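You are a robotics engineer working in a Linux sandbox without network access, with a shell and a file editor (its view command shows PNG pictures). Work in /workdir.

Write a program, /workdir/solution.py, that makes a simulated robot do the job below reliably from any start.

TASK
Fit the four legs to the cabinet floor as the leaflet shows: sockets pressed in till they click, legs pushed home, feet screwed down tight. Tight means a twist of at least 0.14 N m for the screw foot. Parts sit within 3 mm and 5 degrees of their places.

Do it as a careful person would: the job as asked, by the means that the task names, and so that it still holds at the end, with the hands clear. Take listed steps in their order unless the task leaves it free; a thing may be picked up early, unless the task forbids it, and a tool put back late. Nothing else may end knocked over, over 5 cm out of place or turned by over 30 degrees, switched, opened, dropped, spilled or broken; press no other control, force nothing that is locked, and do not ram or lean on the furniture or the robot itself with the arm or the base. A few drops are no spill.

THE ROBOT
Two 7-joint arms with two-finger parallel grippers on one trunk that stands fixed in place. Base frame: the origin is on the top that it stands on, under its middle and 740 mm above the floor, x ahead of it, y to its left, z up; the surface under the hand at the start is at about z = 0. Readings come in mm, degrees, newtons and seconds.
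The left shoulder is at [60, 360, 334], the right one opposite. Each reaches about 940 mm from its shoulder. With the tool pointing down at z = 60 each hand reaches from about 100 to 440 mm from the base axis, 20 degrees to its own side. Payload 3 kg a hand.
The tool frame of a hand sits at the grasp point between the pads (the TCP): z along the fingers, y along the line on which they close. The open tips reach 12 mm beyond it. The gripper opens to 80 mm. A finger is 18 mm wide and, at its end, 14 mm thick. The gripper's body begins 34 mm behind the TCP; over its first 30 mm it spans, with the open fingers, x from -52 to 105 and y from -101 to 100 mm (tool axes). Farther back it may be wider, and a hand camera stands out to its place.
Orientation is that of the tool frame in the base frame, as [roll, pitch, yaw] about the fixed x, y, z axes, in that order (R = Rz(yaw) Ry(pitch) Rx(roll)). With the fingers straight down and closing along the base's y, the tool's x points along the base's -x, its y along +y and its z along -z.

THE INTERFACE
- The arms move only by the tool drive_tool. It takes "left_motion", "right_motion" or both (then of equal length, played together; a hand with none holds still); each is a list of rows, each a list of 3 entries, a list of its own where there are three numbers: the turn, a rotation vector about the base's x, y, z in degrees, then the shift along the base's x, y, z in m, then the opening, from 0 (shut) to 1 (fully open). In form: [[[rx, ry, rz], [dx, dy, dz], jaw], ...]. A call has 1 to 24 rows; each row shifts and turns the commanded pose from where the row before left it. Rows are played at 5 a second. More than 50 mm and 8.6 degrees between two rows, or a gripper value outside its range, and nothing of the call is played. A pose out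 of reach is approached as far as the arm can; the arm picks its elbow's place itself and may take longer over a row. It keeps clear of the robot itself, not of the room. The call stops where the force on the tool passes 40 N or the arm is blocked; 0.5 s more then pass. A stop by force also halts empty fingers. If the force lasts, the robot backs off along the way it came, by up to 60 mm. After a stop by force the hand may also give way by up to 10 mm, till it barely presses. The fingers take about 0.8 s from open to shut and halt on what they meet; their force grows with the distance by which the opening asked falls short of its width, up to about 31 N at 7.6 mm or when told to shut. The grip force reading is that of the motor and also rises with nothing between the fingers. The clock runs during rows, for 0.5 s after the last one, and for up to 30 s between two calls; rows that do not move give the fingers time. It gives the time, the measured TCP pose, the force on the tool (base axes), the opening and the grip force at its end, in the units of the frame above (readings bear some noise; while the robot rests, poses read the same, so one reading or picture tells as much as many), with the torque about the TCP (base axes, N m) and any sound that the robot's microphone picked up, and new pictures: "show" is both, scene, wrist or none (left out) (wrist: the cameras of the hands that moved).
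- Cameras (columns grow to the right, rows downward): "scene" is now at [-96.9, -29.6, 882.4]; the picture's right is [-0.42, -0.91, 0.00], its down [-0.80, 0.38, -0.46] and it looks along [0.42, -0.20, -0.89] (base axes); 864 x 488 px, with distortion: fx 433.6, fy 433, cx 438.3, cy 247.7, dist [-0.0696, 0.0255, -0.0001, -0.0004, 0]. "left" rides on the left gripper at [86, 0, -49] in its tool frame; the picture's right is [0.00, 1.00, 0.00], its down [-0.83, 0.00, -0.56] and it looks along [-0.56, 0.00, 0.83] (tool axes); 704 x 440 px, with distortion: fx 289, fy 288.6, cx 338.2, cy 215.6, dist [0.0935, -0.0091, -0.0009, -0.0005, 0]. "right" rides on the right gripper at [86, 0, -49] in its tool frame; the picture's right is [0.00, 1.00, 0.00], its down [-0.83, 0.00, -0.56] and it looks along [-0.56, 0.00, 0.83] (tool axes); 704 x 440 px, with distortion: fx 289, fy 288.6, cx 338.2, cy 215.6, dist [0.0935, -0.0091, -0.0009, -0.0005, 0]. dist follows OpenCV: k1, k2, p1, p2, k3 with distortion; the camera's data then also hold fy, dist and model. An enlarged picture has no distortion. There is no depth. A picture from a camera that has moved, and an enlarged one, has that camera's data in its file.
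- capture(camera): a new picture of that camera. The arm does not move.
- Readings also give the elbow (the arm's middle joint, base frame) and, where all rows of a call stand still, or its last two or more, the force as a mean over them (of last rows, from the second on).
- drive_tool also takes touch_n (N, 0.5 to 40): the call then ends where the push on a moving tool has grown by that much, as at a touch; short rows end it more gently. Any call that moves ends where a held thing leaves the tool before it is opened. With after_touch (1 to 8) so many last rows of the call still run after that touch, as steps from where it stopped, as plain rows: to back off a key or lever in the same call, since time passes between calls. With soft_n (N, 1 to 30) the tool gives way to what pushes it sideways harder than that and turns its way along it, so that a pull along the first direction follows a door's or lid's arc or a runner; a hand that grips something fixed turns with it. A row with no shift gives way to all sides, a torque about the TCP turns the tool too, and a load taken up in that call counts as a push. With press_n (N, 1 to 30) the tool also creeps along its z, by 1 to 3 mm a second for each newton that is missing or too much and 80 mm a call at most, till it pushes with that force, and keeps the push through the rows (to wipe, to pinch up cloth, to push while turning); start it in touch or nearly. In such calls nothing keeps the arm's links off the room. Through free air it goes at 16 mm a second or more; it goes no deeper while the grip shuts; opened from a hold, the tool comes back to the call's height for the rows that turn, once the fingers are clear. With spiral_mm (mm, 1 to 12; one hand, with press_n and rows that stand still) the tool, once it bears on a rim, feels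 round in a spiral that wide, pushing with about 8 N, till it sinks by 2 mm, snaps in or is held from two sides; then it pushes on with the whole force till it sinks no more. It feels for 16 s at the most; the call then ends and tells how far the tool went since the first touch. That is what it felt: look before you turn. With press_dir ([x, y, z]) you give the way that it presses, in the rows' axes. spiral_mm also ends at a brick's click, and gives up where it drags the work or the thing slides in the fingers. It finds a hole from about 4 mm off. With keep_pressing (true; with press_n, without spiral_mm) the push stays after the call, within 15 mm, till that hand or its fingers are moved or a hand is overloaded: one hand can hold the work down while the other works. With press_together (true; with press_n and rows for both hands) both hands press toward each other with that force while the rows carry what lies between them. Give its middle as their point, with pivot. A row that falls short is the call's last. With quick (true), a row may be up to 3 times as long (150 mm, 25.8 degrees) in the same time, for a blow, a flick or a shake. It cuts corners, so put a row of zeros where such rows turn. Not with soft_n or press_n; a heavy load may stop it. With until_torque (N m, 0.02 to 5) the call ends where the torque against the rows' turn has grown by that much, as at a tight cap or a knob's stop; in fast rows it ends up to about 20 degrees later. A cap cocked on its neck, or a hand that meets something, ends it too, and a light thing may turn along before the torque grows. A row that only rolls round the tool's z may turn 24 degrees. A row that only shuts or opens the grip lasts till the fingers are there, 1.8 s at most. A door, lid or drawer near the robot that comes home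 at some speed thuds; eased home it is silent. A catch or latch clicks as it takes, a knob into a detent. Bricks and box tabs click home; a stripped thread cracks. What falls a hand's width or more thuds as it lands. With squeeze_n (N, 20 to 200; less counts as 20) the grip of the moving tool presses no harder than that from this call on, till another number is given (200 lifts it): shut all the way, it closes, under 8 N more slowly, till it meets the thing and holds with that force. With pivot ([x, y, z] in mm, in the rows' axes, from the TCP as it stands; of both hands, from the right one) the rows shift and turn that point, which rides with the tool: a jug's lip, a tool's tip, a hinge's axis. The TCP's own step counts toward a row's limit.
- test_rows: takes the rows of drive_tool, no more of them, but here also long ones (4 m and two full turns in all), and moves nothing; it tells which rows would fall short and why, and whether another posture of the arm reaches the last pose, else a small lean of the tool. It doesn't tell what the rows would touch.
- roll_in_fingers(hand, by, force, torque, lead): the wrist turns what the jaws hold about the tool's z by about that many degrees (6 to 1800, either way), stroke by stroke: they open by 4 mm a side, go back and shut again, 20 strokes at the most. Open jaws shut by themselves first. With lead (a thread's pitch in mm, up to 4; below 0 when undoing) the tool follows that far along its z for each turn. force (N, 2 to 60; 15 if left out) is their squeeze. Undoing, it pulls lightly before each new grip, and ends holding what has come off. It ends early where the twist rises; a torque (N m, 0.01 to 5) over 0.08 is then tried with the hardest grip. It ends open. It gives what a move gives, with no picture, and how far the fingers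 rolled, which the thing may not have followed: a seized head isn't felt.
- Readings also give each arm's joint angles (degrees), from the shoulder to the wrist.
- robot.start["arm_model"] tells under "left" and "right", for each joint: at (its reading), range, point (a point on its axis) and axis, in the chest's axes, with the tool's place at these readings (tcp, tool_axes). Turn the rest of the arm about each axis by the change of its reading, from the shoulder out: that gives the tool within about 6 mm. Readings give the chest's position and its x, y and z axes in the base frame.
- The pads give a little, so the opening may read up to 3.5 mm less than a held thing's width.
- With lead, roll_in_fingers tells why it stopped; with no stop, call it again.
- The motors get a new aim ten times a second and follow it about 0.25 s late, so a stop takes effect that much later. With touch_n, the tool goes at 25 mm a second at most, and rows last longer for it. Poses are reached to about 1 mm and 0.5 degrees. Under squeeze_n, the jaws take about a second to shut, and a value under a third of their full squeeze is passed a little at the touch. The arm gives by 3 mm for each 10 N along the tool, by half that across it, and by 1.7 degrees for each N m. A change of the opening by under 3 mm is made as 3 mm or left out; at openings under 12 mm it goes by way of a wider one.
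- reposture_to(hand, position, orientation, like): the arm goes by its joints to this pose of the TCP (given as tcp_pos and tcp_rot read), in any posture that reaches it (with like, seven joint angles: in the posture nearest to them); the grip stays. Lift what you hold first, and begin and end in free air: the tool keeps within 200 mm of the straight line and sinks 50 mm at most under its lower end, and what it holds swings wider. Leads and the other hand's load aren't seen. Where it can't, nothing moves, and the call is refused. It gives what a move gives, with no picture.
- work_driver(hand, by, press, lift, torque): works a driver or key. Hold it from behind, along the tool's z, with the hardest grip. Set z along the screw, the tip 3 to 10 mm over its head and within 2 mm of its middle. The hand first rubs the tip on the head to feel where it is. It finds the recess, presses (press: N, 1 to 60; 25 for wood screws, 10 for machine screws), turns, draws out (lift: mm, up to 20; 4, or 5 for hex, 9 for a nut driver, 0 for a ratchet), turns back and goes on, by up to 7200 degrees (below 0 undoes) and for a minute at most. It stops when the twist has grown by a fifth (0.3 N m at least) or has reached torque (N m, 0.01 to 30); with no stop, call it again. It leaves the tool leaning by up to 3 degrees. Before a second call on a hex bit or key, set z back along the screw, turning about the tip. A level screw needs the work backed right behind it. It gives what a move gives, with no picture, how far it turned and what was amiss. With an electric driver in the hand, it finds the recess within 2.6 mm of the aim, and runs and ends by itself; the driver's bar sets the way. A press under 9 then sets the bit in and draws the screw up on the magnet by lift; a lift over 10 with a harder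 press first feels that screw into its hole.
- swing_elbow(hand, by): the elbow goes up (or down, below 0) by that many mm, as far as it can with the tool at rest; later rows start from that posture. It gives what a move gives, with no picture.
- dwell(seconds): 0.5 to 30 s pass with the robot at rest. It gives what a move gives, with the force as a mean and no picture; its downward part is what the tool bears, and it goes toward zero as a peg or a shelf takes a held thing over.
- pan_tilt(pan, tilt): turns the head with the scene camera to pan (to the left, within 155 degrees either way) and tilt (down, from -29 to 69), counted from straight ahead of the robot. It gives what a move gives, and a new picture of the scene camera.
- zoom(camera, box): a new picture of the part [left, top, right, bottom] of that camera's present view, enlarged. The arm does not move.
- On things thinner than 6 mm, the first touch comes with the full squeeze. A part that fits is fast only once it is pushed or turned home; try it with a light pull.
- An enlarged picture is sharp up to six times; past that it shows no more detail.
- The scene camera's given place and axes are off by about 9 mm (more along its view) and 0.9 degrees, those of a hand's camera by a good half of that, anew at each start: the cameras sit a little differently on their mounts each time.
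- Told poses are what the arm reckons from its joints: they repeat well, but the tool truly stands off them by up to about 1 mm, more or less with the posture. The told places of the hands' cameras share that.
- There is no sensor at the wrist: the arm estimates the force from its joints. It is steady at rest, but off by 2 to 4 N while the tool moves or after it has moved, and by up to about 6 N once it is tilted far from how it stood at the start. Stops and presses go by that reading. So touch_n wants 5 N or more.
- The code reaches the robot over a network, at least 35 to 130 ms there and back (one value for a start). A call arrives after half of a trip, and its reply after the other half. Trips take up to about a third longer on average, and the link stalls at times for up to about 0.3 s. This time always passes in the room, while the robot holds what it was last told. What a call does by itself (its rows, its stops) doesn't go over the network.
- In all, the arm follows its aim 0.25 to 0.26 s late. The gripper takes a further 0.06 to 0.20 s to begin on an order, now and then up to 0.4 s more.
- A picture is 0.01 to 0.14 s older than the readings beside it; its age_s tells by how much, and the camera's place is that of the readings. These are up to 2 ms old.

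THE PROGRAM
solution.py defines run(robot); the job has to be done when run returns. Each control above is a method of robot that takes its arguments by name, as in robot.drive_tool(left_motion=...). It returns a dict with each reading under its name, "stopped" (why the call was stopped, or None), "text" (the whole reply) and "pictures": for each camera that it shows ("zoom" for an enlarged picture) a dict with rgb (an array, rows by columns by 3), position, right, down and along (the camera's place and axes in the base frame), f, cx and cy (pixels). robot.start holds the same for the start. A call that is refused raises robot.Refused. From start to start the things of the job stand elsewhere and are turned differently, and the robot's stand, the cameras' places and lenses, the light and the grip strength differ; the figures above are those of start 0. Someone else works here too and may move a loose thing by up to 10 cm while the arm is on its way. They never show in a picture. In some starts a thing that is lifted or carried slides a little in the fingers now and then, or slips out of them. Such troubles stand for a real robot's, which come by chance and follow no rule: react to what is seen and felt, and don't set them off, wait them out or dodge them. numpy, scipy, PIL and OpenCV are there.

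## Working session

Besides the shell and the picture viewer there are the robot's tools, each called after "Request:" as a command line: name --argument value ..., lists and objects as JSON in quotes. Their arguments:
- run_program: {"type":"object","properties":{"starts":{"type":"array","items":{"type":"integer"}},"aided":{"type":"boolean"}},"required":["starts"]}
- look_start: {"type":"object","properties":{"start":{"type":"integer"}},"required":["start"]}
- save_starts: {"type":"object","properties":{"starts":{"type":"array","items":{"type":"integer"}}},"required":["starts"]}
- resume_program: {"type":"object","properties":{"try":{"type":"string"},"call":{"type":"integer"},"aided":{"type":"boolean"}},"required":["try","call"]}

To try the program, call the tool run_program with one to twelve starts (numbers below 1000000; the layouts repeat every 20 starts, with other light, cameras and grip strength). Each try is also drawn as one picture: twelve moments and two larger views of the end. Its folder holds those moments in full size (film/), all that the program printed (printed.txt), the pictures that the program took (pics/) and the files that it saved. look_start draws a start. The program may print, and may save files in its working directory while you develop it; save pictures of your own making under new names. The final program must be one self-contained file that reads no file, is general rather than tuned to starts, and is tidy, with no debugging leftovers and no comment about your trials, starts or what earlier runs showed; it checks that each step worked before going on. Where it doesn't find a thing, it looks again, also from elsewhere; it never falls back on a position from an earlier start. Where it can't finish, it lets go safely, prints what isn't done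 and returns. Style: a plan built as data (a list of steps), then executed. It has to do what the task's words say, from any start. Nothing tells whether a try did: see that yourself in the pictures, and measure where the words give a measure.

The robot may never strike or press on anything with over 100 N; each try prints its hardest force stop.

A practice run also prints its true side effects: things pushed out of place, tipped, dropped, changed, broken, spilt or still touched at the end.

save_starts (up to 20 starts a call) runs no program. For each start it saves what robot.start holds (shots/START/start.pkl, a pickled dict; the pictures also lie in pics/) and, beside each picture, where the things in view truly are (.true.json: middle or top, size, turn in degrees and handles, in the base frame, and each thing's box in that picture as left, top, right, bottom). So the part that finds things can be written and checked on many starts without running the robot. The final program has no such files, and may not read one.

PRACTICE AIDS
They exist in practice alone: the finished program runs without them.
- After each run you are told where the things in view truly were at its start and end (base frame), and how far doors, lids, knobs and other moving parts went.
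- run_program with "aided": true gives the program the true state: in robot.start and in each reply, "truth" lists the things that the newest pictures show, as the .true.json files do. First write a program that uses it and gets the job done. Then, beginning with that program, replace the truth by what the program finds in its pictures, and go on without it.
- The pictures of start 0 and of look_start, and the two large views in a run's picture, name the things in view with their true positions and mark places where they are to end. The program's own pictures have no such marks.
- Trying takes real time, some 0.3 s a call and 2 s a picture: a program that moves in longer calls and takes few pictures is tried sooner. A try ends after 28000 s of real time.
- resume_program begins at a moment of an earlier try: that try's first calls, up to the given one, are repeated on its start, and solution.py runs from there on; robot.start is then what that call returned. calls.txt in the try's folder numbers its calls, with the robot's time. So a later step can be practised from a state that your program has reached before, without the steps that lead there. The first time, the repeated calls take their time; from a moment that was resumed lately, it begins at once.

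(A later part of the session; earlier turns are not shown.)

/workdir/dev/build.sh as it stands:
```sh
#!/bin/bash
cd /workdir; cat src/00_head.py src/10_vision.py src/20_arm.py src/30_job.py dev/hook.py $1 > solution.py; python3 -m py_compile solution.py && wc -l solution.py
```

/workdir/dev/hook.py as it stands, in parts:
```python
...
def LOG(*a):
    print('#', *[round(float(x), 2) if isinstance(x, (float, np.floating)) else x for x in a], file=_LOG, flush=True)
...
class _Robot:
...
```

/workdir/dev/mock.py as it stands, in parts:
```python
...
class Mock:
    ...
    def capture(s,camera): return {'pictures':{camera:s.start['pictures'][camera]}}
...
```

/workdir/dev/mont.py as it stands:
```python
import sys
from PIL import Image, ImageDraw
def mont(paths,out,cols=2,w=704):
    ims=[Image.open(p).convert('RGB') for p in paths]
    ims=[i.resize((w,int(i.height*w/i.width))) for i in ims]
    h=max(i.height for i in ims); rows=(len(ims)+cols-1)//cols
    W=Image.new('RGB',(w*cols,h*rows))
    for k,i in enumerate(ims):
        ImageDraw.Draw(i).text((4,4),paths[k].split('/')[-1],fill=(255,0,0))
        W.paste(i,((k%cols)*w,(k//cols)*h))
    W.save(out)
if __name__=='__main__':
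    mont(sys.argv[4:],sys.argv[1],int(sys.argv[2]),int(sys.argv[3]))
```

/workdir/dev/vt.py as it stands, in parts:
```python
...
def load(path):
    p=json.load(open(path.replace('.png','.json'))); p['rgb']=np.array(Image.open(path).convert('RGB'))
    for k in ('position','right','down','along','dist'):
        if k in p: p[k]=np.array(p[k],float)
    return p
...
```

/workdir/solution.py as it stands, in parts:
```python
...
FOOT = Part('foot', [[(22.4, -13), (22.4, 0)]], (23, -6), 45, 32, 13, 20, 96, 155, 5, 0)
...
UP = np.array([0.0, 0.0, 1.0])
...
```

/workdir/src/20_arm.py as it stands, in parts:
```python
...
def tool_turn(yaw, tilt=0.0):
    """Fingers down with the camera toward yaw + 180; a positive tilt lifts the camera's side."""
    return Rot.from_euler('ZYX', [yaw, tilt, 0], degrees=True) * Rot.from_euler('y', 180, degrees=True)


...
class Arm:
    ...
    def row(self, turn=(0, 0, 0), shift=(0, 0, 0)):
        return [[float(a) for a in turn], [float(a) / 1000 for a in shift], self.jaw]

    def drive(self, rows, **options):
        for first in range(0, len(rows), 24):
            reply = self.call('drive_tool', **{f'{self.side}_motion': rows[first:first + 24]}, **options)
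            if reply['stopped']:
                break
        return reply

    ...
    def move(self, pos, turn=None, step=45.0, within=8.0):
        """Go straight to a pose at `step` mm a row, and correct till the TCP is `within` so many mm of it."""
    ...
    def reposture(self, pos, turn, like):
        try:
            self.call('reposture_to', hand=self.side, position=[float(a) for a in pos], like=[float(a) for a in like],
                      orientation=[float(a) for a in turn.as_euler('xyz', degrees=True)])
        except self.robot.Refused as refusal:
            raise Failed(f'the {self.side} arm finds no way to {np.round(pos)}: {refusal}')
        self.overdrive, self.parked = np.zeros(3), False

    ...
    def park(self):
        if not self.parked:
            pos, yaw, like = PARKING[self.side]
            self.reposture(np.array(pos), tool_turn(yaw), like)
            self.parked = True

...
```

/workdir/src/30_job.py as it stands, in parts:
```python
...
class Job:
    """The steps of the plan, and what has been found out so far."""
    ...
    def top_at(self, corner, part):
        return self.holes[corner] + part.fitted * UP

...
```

```bash
cd /workdir; grep -n "STEP tighten" -A200 runs/018_start2/log.txt | cut -c1-220 | grep -v twist | head -120
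```

```text
457:# STEP tighten left near left
458-360 repos L 0  t 694.4 [266.5, -31.7, 208.0] [179.3, -84.3, -104.4] F [-0.4, -1.8, -0.4] Tz -0.04 w 59.3 q [ 36   2   3 158 112  76  18]
459-361 drive L 5  t 696.1 [264.8, -42.0, 102.6] [179.9, -83.8, -105.0] F [0.2, -2.4, 1.7] Tz -0.23 w 48.3 q [ 36  25   4 150 114  80   4]
460-362 capture left socket [251.0, -96.0, 39.0] y-102.0 t0; leg [251.0, -97.0, 75.0] y3.0 t0; foot [251.0, -97.0, 111.0] y29.0 t0;
461-# sight foot [250.2 -94.8 126.7] [250.6 -98.2 126.7] 0.77
462-363 drive L 4  t 697.7 [259.1, -69.3, 87.1] [179.7, -83.8, -104.7] F [0.6, -1.5, 0.6] Tz -0.16 w 48.3 q [ 39  29   5 146 118  79   4]
463-364 drive L 4  t 699.1 [250.7, -97.1, 87.9] [179.5, -83.8, -104.5] F [0.0, -1.3, -0.4] Tz -0.09 w 48.3 q [ 41  30   7 144 121  77   4]
464-365 drive L 1  t 700.2 [250.7, -97.0, 87.8] [179.3, -84.3, -104.4] F [-0.6, -1.6, 1.2] Tz -0.08 w 26.9 q [ 41  30   7 144 121  78   4]
465-366 repos R 0  t 704.3 [268.3, -127.5, 229.6] [-180.0, 19.8, -60.0] F [2.0, 0.9, 2.1] Tz 0.09 w 59.3 q [  33  -36    9  170   34   48 -104]
466-367 capture right leg [251.0, -97.0, 75.0] y3.0 t0; foot [251.0, -97.0, 111.0] y29.0 t0; socket [251.0, -96.0, 39.0] y-102.0 t0;
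467-# sight foot [250.2 -94.8 126.7] [250.  -96.3 126.7] 0.8
468-368 drive R 3  t 705.8 [256.1, -104.7, 156.2] [-179.8, 20.2, -59.9] F [0.2, -0.5, 2.0] Tz 0.08 w 59.3 q [  41  -19   10  171   49   30 -112]
469-369 drive R 4  t 707.2 [250.2, -96.8, 127.6] [179.8, 19.9, -60.1] F [2.3, 0.3, 1.4] Tz 0.18 w 59.3 q [  45  -12   10  169   57   24 -118]
470-370 drive R 1  t 709.0 [250.2, -96.6, 127.8] [180.0, 19.8, -60.1] F [4.7, -0.2, 0.5] Tz 0.06 w 44.4 q [  45  -12   10  169   57   24 -118]
471-371 drive R 1  t 709.9 [250.4, -96.6, 127.7] [179.9, 19.9, -62.4] F [1.6, 0.5, 0.8] Tz 0.14 w 44.4 q [  45  -12   10  169   58   23 -116]
473-372 drive R 1  t 710.7 [250.3, -96.6, 127.7] [179.9, 19.9, -64.8] F [1.8, 1.8, 1.2] Tz 0.19 w 44.4 q [  46  -12   10  169   60   22 -115]
475-373 drive R 1  t 711.6 [250.3, -96.7, 127.7] [179.9, 19.9, -67.1] F [0.8, 1.0, 2.0] Tz 0.27 w 44.4 q [  46  -12   11  170   62   21 -114]
477-374 drive R 1  t 712.4 [250.3, -96.7, 127.7] [179.9, 19.9, -69.8] F [2.1, 0.9, 1.7] Tz 0.33 w 44.4 q [  47  -12   11  170   63   20 -113]
479-375 drive R 1  t 713.3 [250.3, -96.7, 127.7] [-180.0, 19.9, -72.1] F [2.0, -1.1, 3.8] Tz 0.33 w 44.4 q [  47  -12   11  170   65   19 -111]
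481-376 drive R 1  t 714.2 [250.2, -96.7, 127.7] [179.9, 19.9, -74.6] F [2.0, -0.1, 2.0] Tz 0.2 w 44.4 q [  47  -12   12  170   67   18 -110]
483-377 drive R 1  t 715.0 [250.2, -96.7, 127.7] [179.9, 19.9, -77.2] F [3.1, 1.6, 1.5] Tz 0.22 w 44.4 q [  48  -12   12  170   69   17 -109]
485-378 drive R 1  t 715.9 [250.1, -96.7, 127.7] [-180.0, 19.9, -79.0] F [2.9, 0.4, 1.7] Tz 0.47 w 44.4 q [  48  -12   12  170   70   16 -108]
487-379 drive R 1  t 716.9 [250.0, -96.7, 127.6] [-180.0, 19.9, -80.1] F [1.6, 1.3, 1.0] Tz 0.09 w 61.4 q [  48  -12   12  170   71   16 -107]
488-# released 0.47 0.47
489-380 drive R 4  t 718.4 [267.2, -126.0, 222.2] [-180.0, 19.9, -80.1] F [0.6, 0.5, 1.4] Tz 0.02 w 61.4 q [ 26 -40  22 173  47  43 -91]
490-381 drive L 1  t 719.4 [250.3, -96.9, 87.8] [179.9, -84.2, -104.7] F [0.8, -0.7, 0.3] Tz -0.12 w 47.8 q [ 41  30   7 144 121  78   4]
491-382 drive L 4  t 720.9 [265.4, -45.3, 88.3] [-179.9, -84.2, -105.0] F [0.0, -1.8, 1.1] Tz -0.08 w 47.8 q [ 37  28   4 148 114  81   3]
492:# STEP tighten left far left
493-383 repos R 0  t 724.8 [279.7, -640.7, 379.8] [179.9, 0.0, 135.0] F [2.4, 1.1, 2.2] Tz -0.08 w 61.4 q [ 22 -69 -51 141 -47  95  38]
494-384 drive L 5  t 726.4 [264.9, -45.2, 205.7] [179.8, -84.2, -104.6] F [-0.5, -2.8, -0.5] Tz -0.17 w 47.8 q [ 36   4   6 157 114  75  18]
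495-385 repos L 0  t 727.8 [407.5, -32.2, 207.3] [178.1, -84.0, -103.2] F [-0.1, -1.9, -1.0] Tz -0.02 w 47.8 q [ 34  16  -6 138 100  80  26]
496-386 drive L 5  t 729.5 [404.1, -43.1, 103.0] [-177.1, -84.1, -107.8] F [-0.3, -1.7, 0.1] Tz -0.03 w 47.8 q [ 34  33  -5 131 104  83  16]
497-387 capture left leg [391.0, -96.0, 75.0] y92.0 t0; socket [391.0, -96.0, 39.0] y-14.0 t0; foot [391.0, -96.0, 111.0] y117.0 t0;
498-# sight foot [390.4 -95.6 126.7] [390.5 -97.1 126.7] 0.77
499-388 drive L 3  t 730.9 [398.5, -68.3, 87.0] [178.8, -84.1, -103.7] F [1.3, -2.4, -0.7] Tz -0.25 w 47.8 q [ 36  36  -3 129 106  81  16]
500-389 drive L 4  t 732.4 [390.7, -96.0, 88.1] [178.6, -83.7, -103.7] F [-0.1, -2.0, -0.5] Tz 0.07 w 47.8 q [ 37  36  -1 127 109  79  16]
501-390 drive L 1  t 733.7 [390.8, -95.9, 88.0] [178.8, -83.7, -103.8] F [0.1, -2.1, -0.4] Tz 0.05 w 26.9 q [ 37  36  -1 127 109  79  16]
502-391 repos R 0  t 737.9 [409.5, -127.8, 230.2] [179.8, 19.8, -59.8] F [0.1, 1.8, 1.3] Tz 0.19 w 61.4 q [  45  -13  -17  149   23   46 -108]
503-392 capture right leg [391.0, -96.0, 75.0] y92.0 t0; socket [391.0, -96.0, 39.0] y-14.0 t0; foot [391.0, -96.0, 111.0] y117.0 t0;
504-# sight foot [390.4 -95.6 126.7] [390.6 -95.6 126.7] 0.73
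505-393 drive R 3  t 739.4 [395.6, -104.9, 155.4] [-179.7, 20.2, -60.2] F [1.6, 0.7, 2.2] Tz 0.05 w 61.4 q [  49   -2  -16  151   36   34 -117]
506-394 drive R 3  t 740.6 [389.8, -95.2, 127.9] [179.9, 19.9, -59.9] F [0.3, 0.0, 2.8] Tz 0.04 w 61.4 q [  50    3  -14  150   42   32 -121]
507-395 drive R 1  t 742.3 [390.3, -95.3, 128.1] [-180.0, 19.9, -59.9] F [0.4, 0.0, 3.1] Tz 0.05 w 44.5 q [  50    3  -14  150   42   32 -121]
508-396 drive R 1  t 743.2 [390.3, -95.4, 128.1] [180.0, 19.9, -62.2] F [0.4, 0.2, 3.0] Tz 0.18 w 44.5 q [  50    3  -14  151   43   30 -120]
510-397 drive R 1  t 744.0 [390.3, -95.2, 128.1] [-180.0, 19.9, -64.7] F [1.7, -0.5, 2.1] Tz 0.12 w 44.4 q [  50    3  -14  151   44   30 -118]
512-398 drive R 1  t 744.9 [390.3, -95.1, 127.9] [180.0, 19.9, -67.0] F [0.0, 0.2, 0.7] Tz 0.21 w 44.4 q [  50    3  -14  151   46   28 -117]
514-399 drive R 1  t 745.7 [390.2, -95.1, 127.9] [-180.0, 19.9, -69.3] F [1.0, -0.3, 0.9] Tz 0.21 w 44.4 q [  51    3  -13  152   47   28 -116]
516-400 drive R 1  t 746.6 [390.3, -95.1, 127.9] [180.0, 19.9, -71.8] F [0.7, 1.0, 1.5] Tz 0.28 w 44.4 q [  51    2  -13  152   48   26 -114]
518-401 drive R 1  t 747.4 [390.3, -95.1, 127.8] [-180.0, 19.9, -74.2] F [1.6, 0.9, 0.9] Tz 0.42 w 44.4 q [  51    2  -13  152   49   25 -112]
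520-402 drive R 1  t 748.6 [390.3, -95.3, 127.7] [180.0, 19.9, -75.0] F [0.7, 0.4, 1.9] Tz 0.05 w 61.4 q [  51    2  -13  153   49   25 -112]
521-# released 0.29 0.29
522-403 drive R 4  t 750.2 [408.0, -126.1, 221.7] [179.9, 19.9, -75.1] F [-0.1, 1.6, 0.6] Tz 0.21 w 61.4 q [ 44 -14 -15 153  26  38 -96]
523-404 drive L 1  t 751.3 [390.7, -96.0, 87.9] [178.7, -83.6, -103.7] F [-0.8, -2.3, 0.1] Tz 0.04 w 47.8 q [ 37  36  -1 127 109  79  16]
524-405 drive L 4  t 752.7 [404.9, -44.4, 88.4] [178.9, -83.6, -103.9] F [0.4, -2.1, -0.8] Tz -0.08 w 47.8 q [ 34  35  -5 130 104  83  15]
525:# STEP tighten right near right
526-406 drive L 5  t 754.4 [404.7, -44.1, 205.3] [178.7, -83.6, -103.7] F [-0.6, -1.6, -0.1] Tz -0.01 w 47.8 q [ 34  16  -5 137 101  79  26]
527-407 repos L 0  t 757.6 [349.6, 380.0, 359.5] [179.9, -0.1, -179.8] F [0.8, -1.0, -0.6] Tz 0.07 w 47.8 q [ -4 -50   0 157   0  73  -4]
528-408 repos R 0  t 760.9 [261.8, -419.2, 207.7] [-178.5, -83.9, 98.6] F [-1.6, 4.7, 0.8] Tz -0.02 w 61.4 q [ -3   9 -46 151  34 106   7]
529-409 drive R 5  t 762.5 [260.1, -409.3, 102.4] [179.5, -84.1, 100.2] F [0.0, 3.5, 3.8] Tz 0.12 w 48.5 q [ -7  32 -35 146  43 101  -9]
530-410 capture right leg [252.0, -356.0, 75.0] y123.0 t0; socket [252.0, -356.0, 39.0] y-160.0 t0; foot [252.0, -356.0, 111.0] y151.0 t0;
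531-# sight foot [ 250.7 -355.2  126.7] [ 251.8 -355.7  126.7] 0.75
532-411 drive R 3  t 763.9 [256.8, -384.8, 88.0] [179.5, -84.1, 100.7] F [0.0, 2.6, 2.6] Tz 0.17 w 48.5 q [ -6  34 -33 148  46  98 -10]
533-412 drive R 4  t 765.4 [252.7, -357.3, 87.9] [179.4, -84.1, 100.8] F [-1.3, 2.2, 3.2] Tz -0.04 w 48.5 q [ -4  32 -31 152  49  96 -10]
534-413 drive R 1  t 766.5 [251.9, -357.0, 87.7] [179.6, -84.1, 100.6] F [-1.6, 1.6, 2.7] Tz -0.04 w 26.9 q [ -4  32 -31 152  49  96 -10]
535-414 reposture_to REFUSED it found no way there; nothing moved
536-# FAILED the left arm finds no way to [ 251. -318.  230.]: it found no way there; nothing moved
537-415 capture scene
```

View /workdir/start0/pics/000_scene.png

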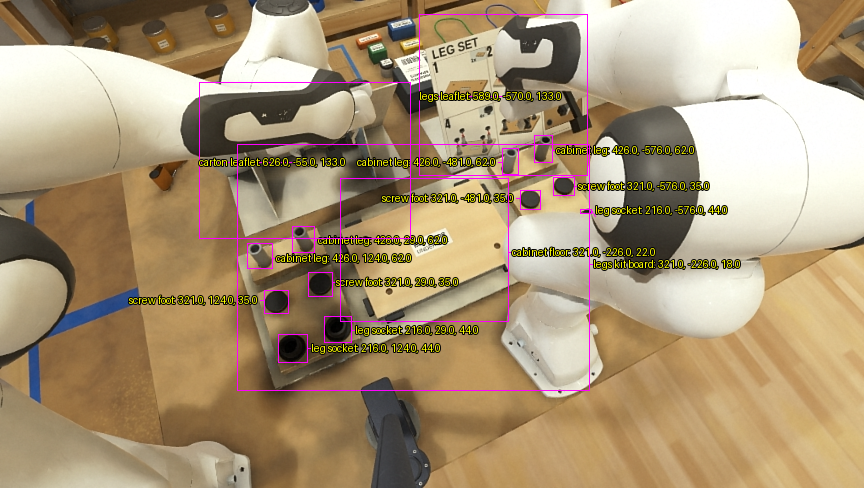

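```bash
cd /workdir; cat dev/duo.py dev/search.py; grep -n "^# mount" runs/018_start2/log.txt; sed -n 405,420p runs/018_start2/calls.txt | cut -c1-200; python3 - <<'E'
import pickle
d=pickle.load(open('shots/0/start.pkl','rb'))
print(d['arm_model']['left']['range'])
E
```

```text
from paths import *
def body(h,Q):
    C,r=spheres(h,Q); T,R,P,A=fk(h,Q); X=[];rr=[]
    for u in (-60,0,60): X.append(P[:,1]+A[:,1]*u); rr.append(65)
    for u in np.linspace(0,1,5): X.append(P[:,1]+A[:,2]*u*300); rr.append(58)
    for z in (60,140,220): X.append(P[:,1]*[1,1,0]+[0,0,z]); rr.append(72 if z<100 else 60)
    return np.concatenate([C,np.stack(X,1)],1),np.r_[r,rr]
def duo(QL,QR):
    a,ra=body('left',QL); b,rb=body('right',QR)
    D=np.linalg.norm(a[:,None,:,None]-b[None,:,None],axis=-1)-ra[:,None]-rb
    D[:,:,:len(HS)+3,:len(HS)+3]=99
    return D.min((2,3))
def near(h,p,R,like):
    Q,e=ik(h,p,R,np.array([like],float),it=60); return Q[0],e[0]
if __name__=='__main__':
  for dx in (0,50):
    top=np.array([251+dx,-356,128.])
    for az in (100,110,120):
      R=down(az+180,84); p=np.array([251+dx,-356,88.])
      Q,e=ik('right',p,R,np.array([0,33,-34,152,50,98,-11])+np.linspace(-1,1,13)[:,None]*[45,0,0,0,0,0,0]); Q=Q[e<1]
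      room,selfc=clear('right',Q,dx,(251,-356))
      L=[]
      for yaw,d in ((az+170,0),(az+170,50),(az+170,110),(az+150,0)):
          Rl=down(yaw,-20); q,e=near('left',top-d*Rl[:,2],Rl,[75,45,0,80,0,60,-165]); L.append(q)
      print(dx,az,L[0],L[2]); D=duo(np.array(L),Q)
      for i in range(0,len(Q),2): print('   ',Q[i],'m%.0f room%.0f self%.0f'%(margin('right',Q)[i],room[i],selfc[i]),D[:,i])
from kin2 import *
import sys
np.set_printoptions(suppress=True,precision=0,linewidth=200)
def hand_spheres():
    S=[]
    for y in np.linspace(-82,82,9):
        for b in (54,88): S.append([0,y,-b,19])
    S+= [[90,0,-65,19],[-41,0,-55,14],[-41,0,-72,14]]
    for b in (130,150,180,210,250): S.append([0,0,-b,45])
    return np.array(S,float)
HS=hand_spheres()
def clear(h,Q,dx,target):
    T,R,P,A=fk(h,Q)
    C=[T[:,None]+np.einsum('nij,kj->nki',R,HS[:,:3])]; r=[HS[:,3]]
    for u in np.linspace(0,1,6): C.append((P[:,4]*(1-u)+P[:,3]*u)[:,None]); r.append([62])
    for u in (-60,60): C.append((P[:,4]+A[:,5]*u)[:,None]); r.append([52])
    for u in (-50,50): C.append((P[:,3]+A[:,3]*u)[:,None]); r.append([60])
    C=np.concatenate(C,1); r=np.concatenate(r)
    def box(lo,hi):
        lo=np.array(lo)+[dx,0,0]; hi=np.array(hi)+[dx,0,0]
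        return np.linalg.norm(np.maximum(0,np.maximum(lo-C,C-hi)),axis=2)-r
    D=[C[...,2]-r-12,box([206,-401,0],[436,-51,31]),box([180,-7,0],[465,160,36]),box([180,-612,0],[465,-445,36]),
       box([492,-790,0],[700,-290,40]),box([530,-790,0],[700,-290,150]),box([560,-790,0],[700,-290,265]),box([530,-265,0],[720,155,60]),box([570,-265,0],[720,155,265])]
    for x in (251,391):
        for y in (-96,-356):
            if (x,y)==target: continue
            ax=np.hypot(C[...,0]-x-dx,C[...,1]-y)
            D.append(np.hypot(np.maximum(0,ax-14),np.maximum(0,C[...,2]-112))-r)
            D.append(np.hypot(np.maximum(0,ax-23),np.maximum(0,np.abs(C[...,2]-120)-8))-r)
    room=np.min(D,axis=(0,2))
    sp=[]
    for c,rr in (([60,360],90),([60,-360],90),([-20,0],60)):
        sp.append(np.hypot(np.hypot(C[...,0]-c[0],C[...,1]-c[1]),np.maximum(0,C[...,2]-(334 if c[1] else 900)))-r-rr)
    return room,np.min(sp,axis=(0,2))
if __name__=='__main__':
  for name,t in (('NL',(251,-96)),('FL',(391,-96)),('NR',(251,-356)),('FR',(391,-356))):
    for h in ('left','right'):
        for az in range(-180,180,15):   # direction in which the tool points
            out=[]
            for dx in (0,50):
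                R=down(az+180,87); p=np.array([t[0]+dx,t[1],88.])-R[:,2]*2
                Q,e=ik(h,p,R,seeds(h,150)); Q=Q[e<1]
                if not len(Q): break
                room,selfc=clear(h,Q,dx,t); m=margin(h,Q)
                ok=(room>3)&(selfc>-10)
                if not ok.any(): break
                sc=np.where(ok,np.minimum(m,30)+np.minimum(room,10)+np.minimum(selfc,30)*.3-np.abs(Q[:,2])*.02,-99); i=sc.argmax()
                out.append(f'{Q[i]} m{m[i]:.0f} room{room[i]:.0f} self{selfc[i]:.0f} elbow{fk(h,Q[i])[2][0,3]}')
            if len(out)==2: print(name,h,az,' | '.join(out),flush=True)
23:# mount left [ 6.4 -0.2  7.8 -0.2  0.2  0.3] 0.2 11 {'near left': array([250. , -95.3,  30.7]), 'far left': array([389.9, -95.1,  30.7]), 'near right': array([ 250.2, -355.1,   30.7]), 'far right': array([ 390. , -354.8,   30.7])}
39:# mount right [ 0.6 -4.2 12.3 -0.  -0.3 -0.4] 0.16 11 {'near left': array([250.4, -95.7,  30.7]), 'far left': array([390.7, -95.9,  30.7]), 'near right': array([ 250.4, -355.8,   30.7]), 'far right': array([ 390.7, -355.9,   30.7])}
405 752.7 s drive_tool
406 754.4 s drive_tool
407 757.6 s reposture_to
408 760.9 s reposture_to
409 762.5 s drive_tool
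410 762.6 s capture
411 763.9 s drive_tool
412 765.4 s drive_tool
413 766.5 s drive_tool
414 766.8 s capture
[[-164.0, 164.0], [-99.0, 99.0], [-164.0, 164.0], [6.0, 174.0], [-164.0, 164.0], [-33.0, 179.0], [-209.0, 119.0]]
```

```bash
cd /workdir; grep -n "STEP tighten right" -A200 runs/016_start1/log.txt | cut -c1-200 | grep -v twist | head -70
```

```text
526:# STEP tighten right near right
527-393 drive L 5  t 722.0 [455.6, -41.3, 206.6] [176.9, -84.0, -101.9] F [-2.6, -0.3, 1.4] Tz -0.21 w 47.9 q [ 27  21  -1 129  97  80  30]
528-394 repos L 0  t 725.0 [349.7, 380.0, 360.2] [-179.9, 0.0, 180.0] F [-1.1, -0.6, 0.1] Tz -0.07 w 47.9 q [ -4 -50   0 157   0  73  -4]
529-395 repos R 0  t 728.2 [314.4, -423.2, 208.2] [178.8, -84.0, 101.2] F [0.6, 3.9, 0.6] Tz 0.23 w 60.5 q [  1  15 -44 144  41 110   8]
530-396 drive R 5  t 729.7 [312.8, -411.8, 103.6] [-179.1, -84.0, 99.2] F [0.8, 2.7, 0.4] Tz 0.18 w 48.5 q [ -3  35 -35 140  48 105  -5]
531-397 capture right leg [303.0, -357.0, 75.0] y7.0 t0; foot [303.0, -357.0, 111.0] y21.0 t0; socket [303.0, -357.0, 39.0] y-105.0 t0;
532-# sight foot [ 303.2 -358.4  127.3] [ 303.2 -358.5  127.3] 0.79
533-398 drive R 3  t 730.9 [308.4, -388.2, 88.3] [-179.2, -84.0, 99.2] F [-0.5, 3.0, 1.3] Tz 0.07 w 48.5 q [ -2  36 -33 142  51 103  -6]
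534-399 drive R 4  t 732.3 [303.7, -359.1, 88.0] [-179.2, -84.0, 99.3] F [0.2, 2.4, 1.2] Tz 0.03 w 48.5 q [  0  34 -31 145  54 100  -6]
535-400 drive R 1  t 733.4 [303.7, -359.2, 88.0] [-179.5, -83.9, 99.5] F [0.3, 2.5, 1.4] Tz 0.03 w 27.1 q [  0  34 -31 145  54 100  -6]
536-401 repos L 0  t 736.5 [302.3, -321.1, 230.5] [-179.9, 19.9, 90.3] F [0.2, 0.9, 1.8] Tz -0.3 w 47.9 q [ 64  28   7 100   7  33 -26]
537-402 capture left leg [303.0, -357.0, 75.0] y7.0 t0; foot [303.0, -357.0, 111.0] y21.0 t0; socket [303.0, -357.0, 39.0] y-105.0 t0;
538-# sight foot [ 303.2 -358.4  127.3] [ 303.3 -356.9  127.3] 0.79
539-403 drive L 3  t 737.8 [304.3, -346.1, 156.9] [-179.9, 20.0, 89.8] F [-0.7, -0.6, -0.4] Tz -0.05 w 60.9 q [ 64  39   7  95   6  28 -26]
540-404 drive L 4  t 739.1 [303.7, -356.2, 128.3] [179.6, 20.1, 90.0] F [-1.1, -0.6, -0.4] Tz 0.08 w 60.9 q [ 65  43   6  92   5  26 -25]
541-405 drive L 1  t 740.7 [303.0, -357.3, 128.3] [179.8, 20.1, 90.1] F [-3.8, -1.1, -0.4] Tz -0.04 w 44.4 q [ 65  43   6  92   5  26 -25]
542-406 drive L 1  t 741.6 [302.8, -357.3, 128.2] [179.8, 20.1, 86.8] F [-3.7, 0.0, 1.1] Tz 0.07 w 44.4 q [ 64  44   8  91   5  27 -29]
544-407 drive L 1  t 742.4 [302.9, -357.3, 128.2] [179.9, 20.1, 83.3] F [-3.3, 0.4, 0.7] Tz -0.03 w 44.4 q [ 62  44  10  91   5  28 -33]
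546-408 drive L 1  t 743.2 [302.8, -357.5, 128.2] [179.9, 20.1, 79.9] F [-4.9, 0.0, 2.3] Tz -0.04 w 44.4 q [ 60  44  12  90   5  29 -36]
548-409 drive L 1  t 743.9 [302.8, -357.4, 128.1] [-180.0, 20.1, 76.5] F [-6.5, 0.2, 2.8] Tz 0.13 w 44.4 q [ 59  45  13  90   5  30 -40]
550-410 drive L 1  t 744.6 [302.5, -357.3, 128.1] [180.0, 20.1, 73.1] F [-4.0, -0.9, 1.0] Tz 0.18 w 44.4 q [ 58  45  15  89   5  31 -44]
552-411 drive L 1  t 745.4 [302.7, -357.2, 128.1] [-179.9, 20.1, 69.8] F [-5.0, 2.3, 1.9] Tz 0.23 w 44.4 q [ 56  46  16  88   4  33 -47]
554-412 drive L 1  t 746.5 [303.5, -357.0, 128.3] [180.0, 20.1, 69.2] F [-0.7, -0.3, 0.3] Tz -0.25 w 61.4 q [ 56  46  16  88   4  33 -48]
555-# released 0.34 0.42
556-413 drive L 4  t 747.9 [303.6, -322.6, 221.7] [180.0, 20.1, 69.2] F [-1.1, -0.2, 1.1] Tz -0.18 w 61.4 q [ 52  32  19  97   6  38 -48]
557-414 drive R 1  t 749.2 [302.7, -359.3, 88.2] [179.1, -83.8, 100.9] F [0.1, 2.1, 1.9] Tz -0.01 w 48.0 q [  0  34 -31 146  54 100  -6]
558-415 drive R 4  t 750.6 [313.6, -413.1, 88.6] [179.1, -83.7, 100.9] F [-0.2, 3.8, 1.5] Tz 0.04 w 48.0 q [ -5  37 -33 138  49 104  -6]
559:# STEP tighten right far right
560-416 repos L 0  t 753.6 [350.0, 379.9, 360.3] [179.9, 0.1, 179.8] F [-0.3, -0.1, -0.7] Tz 0.0 w 61.4 q [ -4 -50   0 157   0  73  -4]
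561-417 drive R 5  t 755.1 [313.2, -412.5, 205.9] [178.3, -83.9, 101.6] F [-0.2, -0.4, -1.0] Tz -0.23 w 48.0 q [ -1  13 -41 146  41 108   9]
562-418 repos R 0  t 756.7 [452.5, -419.0, 208.2] [180.0, -83.8, 100.0] F [0.8, 2.2, 0.0] Tz 0.1 w 48.0 q [ -1  27 -34 124  55 116  16]
563-419 drive R 5  t 758.2 [451.7, -410.2, 104.1] [179.4, -84.0, 100.6] F [-0.7, 2.1, 0.2] Tz 0.08 w 48.0 q [ -4  42 -28 120  59 111   8]
564-420 capture right leg [443.0, -357.0, 75.0] y57.0 t0; foot [443.0, -357.0, 111.0] y67.0 t0; socket [443.0, -356.0, 39.0] y-44.0 t0;
565-# sight foot [ 441.6 -355.4  127.3] [ 443.3 -357.5  127.3] 0.68
566-421 drive R 3  t 759.5 [448.8, -387.1, 88.1] [179.5, -84.0, 100.6] F [-0.8, 1.5, 0.1] Tz 0.01 w 48.0 q [ -2  43 -28 122  61 109   7]
567-422 drive R 4  t 760.8 [442.8, -358.0, 88.1] [179.4, -84.0, 100.6] F [-0.7, 1.5, -0.4] Tz -0.07 w 48.0 q [  1  41 -27 126  63 107   7]
568-423 drive R 1  t 762.4 [442.8, -358.0, 88.0] [-176.6, -84.2, 96.6] F [-1.3, 2.0, -0.4] Tz -0.11 w 26.9 q [  1  41 -27 125  63 107   7]
569-424 repos L 0  t 765.7 [441.2, -317.7, 230.2] [179.8, 19.8, 90.0] F [-0.7, 0.6, 1.3] Tz -0.09 w 61.4 q [ 47  40  16  83   0  42 -33]
570-425 capture left socket [443.0, -356.0, 39.0] y-44.0 t0; leg [442.0, -357.0, 75.0] y57.0 t1; foot [442.0, -357.0, 111.0] y66.0 t1;
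571-# sight foot [ 441.6 -355.4  127.3] [ 441.6 -356.6  127.3] 0.86
572-426 drive L 3  t 766.9 [442.0, -346.2, 156.6] [180.0, 20.3, 90.0] F [-0.5, -0.5, 1.3] Tz -0.05 w 61.4 q [ 50  51  15  75  -1  38 -32]
573-427 drive L 4  t 768.3 [442.0, -356.6, 128.8] [-179.8, 20.0, 90.0] F [-1.5, -1.1, 0.7] Tz -0.03 w 61.4 q [ 51  55  14  71  -2  38 -32]
574-428 drive L 1  t 769.7 [441.5, -356.6, 128.8] [-179.7, 20.0, 90.0] F [-1.5, -1.1, 0.7] Tz -0.1 w 44.4 q [ 51  55  14  71  -2  38 -32]
575-429 drive L 1  t 770.5 [441.5, -356.6, 128.7] [-179.7, 20.0, 86.9] F [-1.8, -2.0, 1.8] Tz -0.05 w 44.4 q [ 50  56  16  70  -2  39 -35]
577-430 drive L 1  t 771.2 [441.5, -356.7, 128.7] [-179.7, 19.9, 83.4] F [-0.8, 0.6, 0.8] Tz -0.04 w 44.4 q [ 49  56  17  69  -2  41 -39]
579-431 drive L 1  t 771.9 [441.6, -356.8, 128.7] [-179.6, 19.9, 80.0] F [-0.8, 0.7, 1.6] Tz -0.09 w 44.4 q [ 48  57  18  68  -2  42 -42]
581-432 drive L 1  t 772.8 [441.5, -356.6, 128.5] [-179.7, 19.8, 76.4] F [-1.0, -0.9, 2.5] Tz -0.07 w 44.4 q [ 47  58  19  67  -2  44 -46]
583-433 drive L 1  t 773.5 [441.8, -356.6, 128.4] [-179.5, 19.7, 73.2] F [-1.0, -0.8, 1.7] Tz 0.12 w 44.4 q [ 47  59  20  65  -2  46 -50]
585-434 drive L 1  t 774.3 [441.9, -356.8, 128.4] [-179.4, 19.7, 70.1] F [-0.8, -0.8, 1.6] Tz 0.39 w 44.4 q [ 46  60  21  63  -3  48 -53]
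587-435 drive L 1  t 775.2 [441.9, -356.8, 128.3] [-179.9, 19.7, 68.9] F [-0.8, -0.1, 1.4] Tz 0.11 w 61.4 q [ 46  60  22  64  -3  47 -54]
588-# released 0.45 0.34
589-436 drive L 4  t 776.6 [441.6, -322.3, 222.2] [-179.9, 19.8, 69.0] F [-1.0, 0.8, 1.0] Tz -0.34 w 61.4 q [ 42  45  22  75   1  50 -55]
590-437 drive R 1  t 777.5 [442.9, -357.9, 87.9] [-177.2, -84.2, 97.3] F [-0.9, 2.0, -0.2] Tz -0.1 w 47.8 q [  1  41 -27 125  63 107   7]
591-438 drive R 4  t 778.9 [453.2, -411.7, 88.2] [-177.1, -84.2, 97.2] F [-0.6, 2.5, -0.2] Tz -0.05 w 47.8 q [ -4  44 -28 118  59 111   7]
592-# STEP finish
593-439 repos L 0  t 782.3 [349.3, 380.2, 360.2] [-179.9, 0.2, -180.0] F [-0.8, 1.1, 0.8] Tz -0.2 w 61.4 q [ -4 -50   0 157   0  73  -4]
594-440 drive R 5  t 783.8 [452.6, -412.0, 207.2] [-177.0, -84.1, 97.1] F [0.0, 1.2, 1.0] Tz 0.04 w 47.8 q [ -1  27 -33 125  56 115  17]
595-441 repos R 0  t 787.3 [280.2, -640.0, 379.7] [-179.9, 0.2, 135.0] F [-2.3, 0.3, -0.6] Tz 0.1 w 47.8 q [ 22 -69 -51 142 -47  95  38]
```

```bash
cd /workdir; cat > dev/mkres.py <<'E'
"""print the head of a dev run() that restores a Job from a try's log"""
import sys,re
import numpy as np
from numpy import array
def state(log):
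    mounts={}; holes=None
    for l in open(log):
        m=re.match(r'# mount (\w+) \[([^\]]*)\] \S+ \d+ (\{.*\})',l)
        if m: mounts[m[1]]=[float(a) for a in m[2].split()]; holes={k:v.tolist() for k,v in eval(m[3]).items()}
    return mounts,holes
if __name__=='__main__':
    mounts,holes=state(f'runs/{sys.argv[1]}/log.txt')
    print(f'''

def restored(robot):
    global _LOG, _R
    _LOG = open('log.txt', 'w'); _R = _Robot(robot)
    job = Job(_R)
    for side, m in {mounts}.items(): job.arms[side].mount = np.array(m)
    job.holes = {{k: np.array(v) for k, v in {holes}.items()}}
    return job
''')
E
python3 dev/mkres.py 018_start2 > /tmp/x.py
cat >> /tmp/x.py <<'E'
def run(robot):
    job = restored(robot)
    L, R = job.arms['left'], job.arms['right']
    L.parked = True
    top = job.top_at('near right', FOOT)
    for yaw, tilt, like in ((270, -20, [50,45,28,96,-25,26,-5]), (250, -20, [45,45,28,96,-25,26,-25]), (270, -20, [35,45,45,96,-40,30,0])):
        turn = tool_turn(yaw, tilt); pointing = turn.apply(UP)
        LOG('try', yaw, tilt, like)
        try:
            L.reposture(top - 80 * pointing, turn, like)
            L.jaw = 61 / 80
            t = robot.test_rows(left_motion=[L.row(shift=80 * pointing), L.row(turn=-35 * UP)])['text']; LOG(t[:400])
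            L.move(top - 30 * pointing, turn)
            L.move(top + UP, turn, step=15.0, within=1.2)
            robot.capture(camera='scene')
            L.drive([L.row(turn=-7 * UP)] * 5)
            L.move(top - 80 * pointing)
            L.park()
        except Failed as e:
            LOG('FAILED', e)
E
dev/build.sh /tmp/x.py
```

```text
752 solution.py
```

Request:
resume_program --try "018_start2" --call 413 --aided true

```text
start 2: the program ran to its end; ended at 805 s after 24 calls; force stops 0; side effects: legs leg2 is still touched; picture: runs/019_start2/film.png
truly, at the start (base frame, mm): cabinet leg middle [426.0, 124.0, 62.0], turned -90.0 degrees; cabinet leg middle [426.0, 29.0, 62.0], turned -90.0 degrees; cabinet leg middle [426.0, -481.0, 62.0], turned -90.0 degrees; cabinet leg middle [426.0, -576.0, 62.0], turned -90.0 degrees; leg socket middle [216.0, 124.0, 44.0], turned -90.0 degrees; screw foot middle [321.0, 124.0, 35.0], turned -90.0 degrees; leg socket middle [216.0, 29.0, 44.0], turned -90.0 degrees; screw foot middle [321.0, 29.0, 35.0], turned -90.0 degrees; screw foot middle [321.0, -481.0, 35.0], turned -90.0 degrees; leg socket middle [216.0, -576.0, 44.0], turned -90.0 degrees; screw foot middle [321.0, -576.0, 35.0], turned -90.0 degrees; carton leaflet middle [626.0, -55.0, 133.0], turned 90.0 degrees; legs leaflet middle [597.0, -532.0, 133.0], turned -91.0 degrees; cabinet floor middle [321.0, -226.0, 22.0], turned -90.0 degrees; legs kit board middle [321.0, -226.0, 18.0], turned -90.0 degrees; parts carton back top flap middle [836.0, 30.0, 12.0], turned to 0.0 degrees (shut 90.0, open 0.0)
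truly, at the end (base frame, mm): cabinet leg middle [251.0, -96.0, 75.0], turned 3.0 degrees; cabinet leg middle [252.0, -357.0, 75.0], turned 123.0 degrees; cabinet leg middle [391.0, -96.0, 75.0], turned 92.0 degrees; cabinet leg middle [392.0, -356.0, 75.0], turned 68.0 degrees; leg socket middle [251.0, -96.0, 39.0], turned -102.0 degrees; screw foot middle [251.0, -96.0, 111.0], turned 11.0 degrees; leg socket middle [252.0, -356.0, 39.0], turned -160.0 degrees; screw foot middle [252.0, -357.0, 111.0], turned 151.0 degrees; leg socket middle [391.0, -96.0, 39.0], turned -14.0 degrees; screw foot middle [391.0, -96.0, 111.0], turned 103.0 degrees; leg socket middle [392.0, -356.0, 39.0], turned -36.0 degrees; screw foot middle [392.0, -356.0, 111.0], turned 96.0 degrees; cabinet floor middle [321.0, -226.0, 22.0], turned -90.0 degrees; legs kit board middle [321.0, -226.0, 18.0], turned -90.0 degrees; legs leaflet middle [597.0, -532.0, 133.0], turned -91.0 degrees
truly, parts that move: parts carton back top flap turns from 90 (shut) to 0 (open) degrees: 0 at the start, 0 to 0 on the way, 0 at the end; parts carton front top flap turns from 90 (shut) to 0 (open) degrees: 0 at the start, 0 to 0 on the way, 0 at the end
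```

```bash
cd /workdir; cut -c1-420 runs/019_start2/log.txt; ls runs/019_start2/pics | tail; python3 dev/mont.py /tmp/m.png 2 800 $(ls runs/019_start2/pics/*scene*.png | tail -3)
```

```text
# try 270 -20 [50, 45, 28, 96, -25, 26, -5]
1 repos L 0  t 769.9 [249.8, -328.9, 201.7] [-179.9, 19.9, 89.8] F [1.1, 0.3, -0.7] Tz 0.08 w 47.8 q [ 40  36  37 102 -27  31  -1]
# every row is in reach
2 drive L 3  t 771.3 [250.7, -345.0, 155.0] [180.0, 20.0, 90.3] F [-0.4, 0.2, 0.4] Tz -0.06 w 60.7 q [ 44  42  33  98 -30  28   2]
3 drive L 3  t 772.5 [250.2, -356.0, 128.2] [179.6, 20.0, 89.7] F [0.0, 0.9, 0.0] Tz -0.1 w 60.7 q [ 47  46  31  95 -32  27   2]
4 drive L 5  t 774.4 [250.9, -355.6, 127.7] [179.8, 19.9, 54.8] F [0.1, -1.1, -0.3] Tz 0.05 w 60.7 q [ 36  55  46  89 -30  39 -39]
5 drive L 3  t 775.6 [250.5, -328.5, 201.9] [179.8, 20.0, 55.0] F [-0.8, -1.1, -1.0] Tz -0.11 w 60.7 q [ 29  45  52  97 -26  42 -40]
6 repos L 0  t 779.3 [349.7, 380.0, 360.1] [-179.9, 0.1, 179.9] F [-0.2, -0.5, -0.1] Tz -0.01 w 60.7 q [ -5 -50   1 157   1  73  -5]
# try 250 -20 [45, 45, 28, 96, -25, 26, -25]
7 repos L 0  t 782.6 [259.2, -330.4, 202.0] [-179.9, 19.9, 70.0] F [0.0, -0.3, -1.2] Tz 0.0 w 60.7 q [ 38  38  39  99 -16  35 -30]
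# every row is in reach
8 drive L 3  t 784.0 [254.9, -345.9, 154.9] [-179.9, 20.0, 70.1] F [-0.3, -0.4, 0.0] Tz -0.06 w 60.7 q [ 42  44  35  96 -19  32 -29]
9 drive L 3  t 785.3 [250.5, -355.6, 127.2] [-179.9, 20.0, 70.1] F [-0.7, -0.9, -0.4] Tz 0.1 w 60.7 q [ 45  48  33  93 -20  30 -28]
10 drive L 5  t 787.1 [250.1, -356.1, 127.5] [179.9, 20.0, 34.9] F [-0.9, 0.0, -0.4] Tz -0.07 w 60.7 q [ 38  56  44  83 -22  48 -65]
11 drive L 3  t 788.3 [259.6, -329.8, 201.7] [179.9, 20.0, 35.1] F [-0.5, -0.9, -1.1] Tz -0.06 w 60.7 q [ 32  47  49  90 -18  51 -65]
12 repos L 0  t 791.9 [349.7, 380.2, 360.5] [179.9, 0.2, 179.9] F [0.2, 0.2, -0.2] Tz -0.15 w 60.7 q [ -5 -50   1 157   0  73  -5]
# try 270 -20 [35, 45, 45, 96, -40, 30, 0]
13 repos L 0  t 795.4 [250.5, -328.6, 201.9] [179.9, 19.9, 90.0] F [-0.1, -0.6, -0.7] Tz 0.02 w 60.7 q [ 34  39  45 102 -36  33   5]
# every row is in reach
14 drive L 3  t 796.8 [250.1, -345.6, 155.0] [179.9, 20.0, 90.0] F [0.5, -0.4, -0.6] Tz 0.0 w 60.7 q [ 39  45  40  98 -39  31   6]
15 drive L 3  t 798.1 [250.7, -355.4, 127.0] [-179.8, 20.3, 90.1] F [-0.7, -0.1, -0.4] Tz -0.06 w 60.7 q [ 42  49  38  95 -40  29   7]
16 drive L 5  t 799.9 [251.5, -355.5, 127.8] [180.0, 20.1, 54.6] F [-1.0, -0.4, -1.5] Tz 0.05 w 60.7 q [ 32  59  51  88 -38  41 -36]
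17 drive L 3  t 801.1 [249.7, -328.5, 201.4] [180.0, 20.1, 54.9] F [0.6, -0.6, -0.8] Tz -0.05 w 60.7 q [ 24  50  58  96 -35  45 -35]
18 repos L 0  t 804.8 [350.1, 380.1, 360.0] [-180.0, -0.1, -179.9] F [-0.4, -0.5, -1.5] Tz -0.09 w 60.7 q [ -4 -50   0 157   0  73  -4]
472_scene.json
472_scene.png
480_scene.json
480_scene.png
488_scene.json
488_scene.png
```

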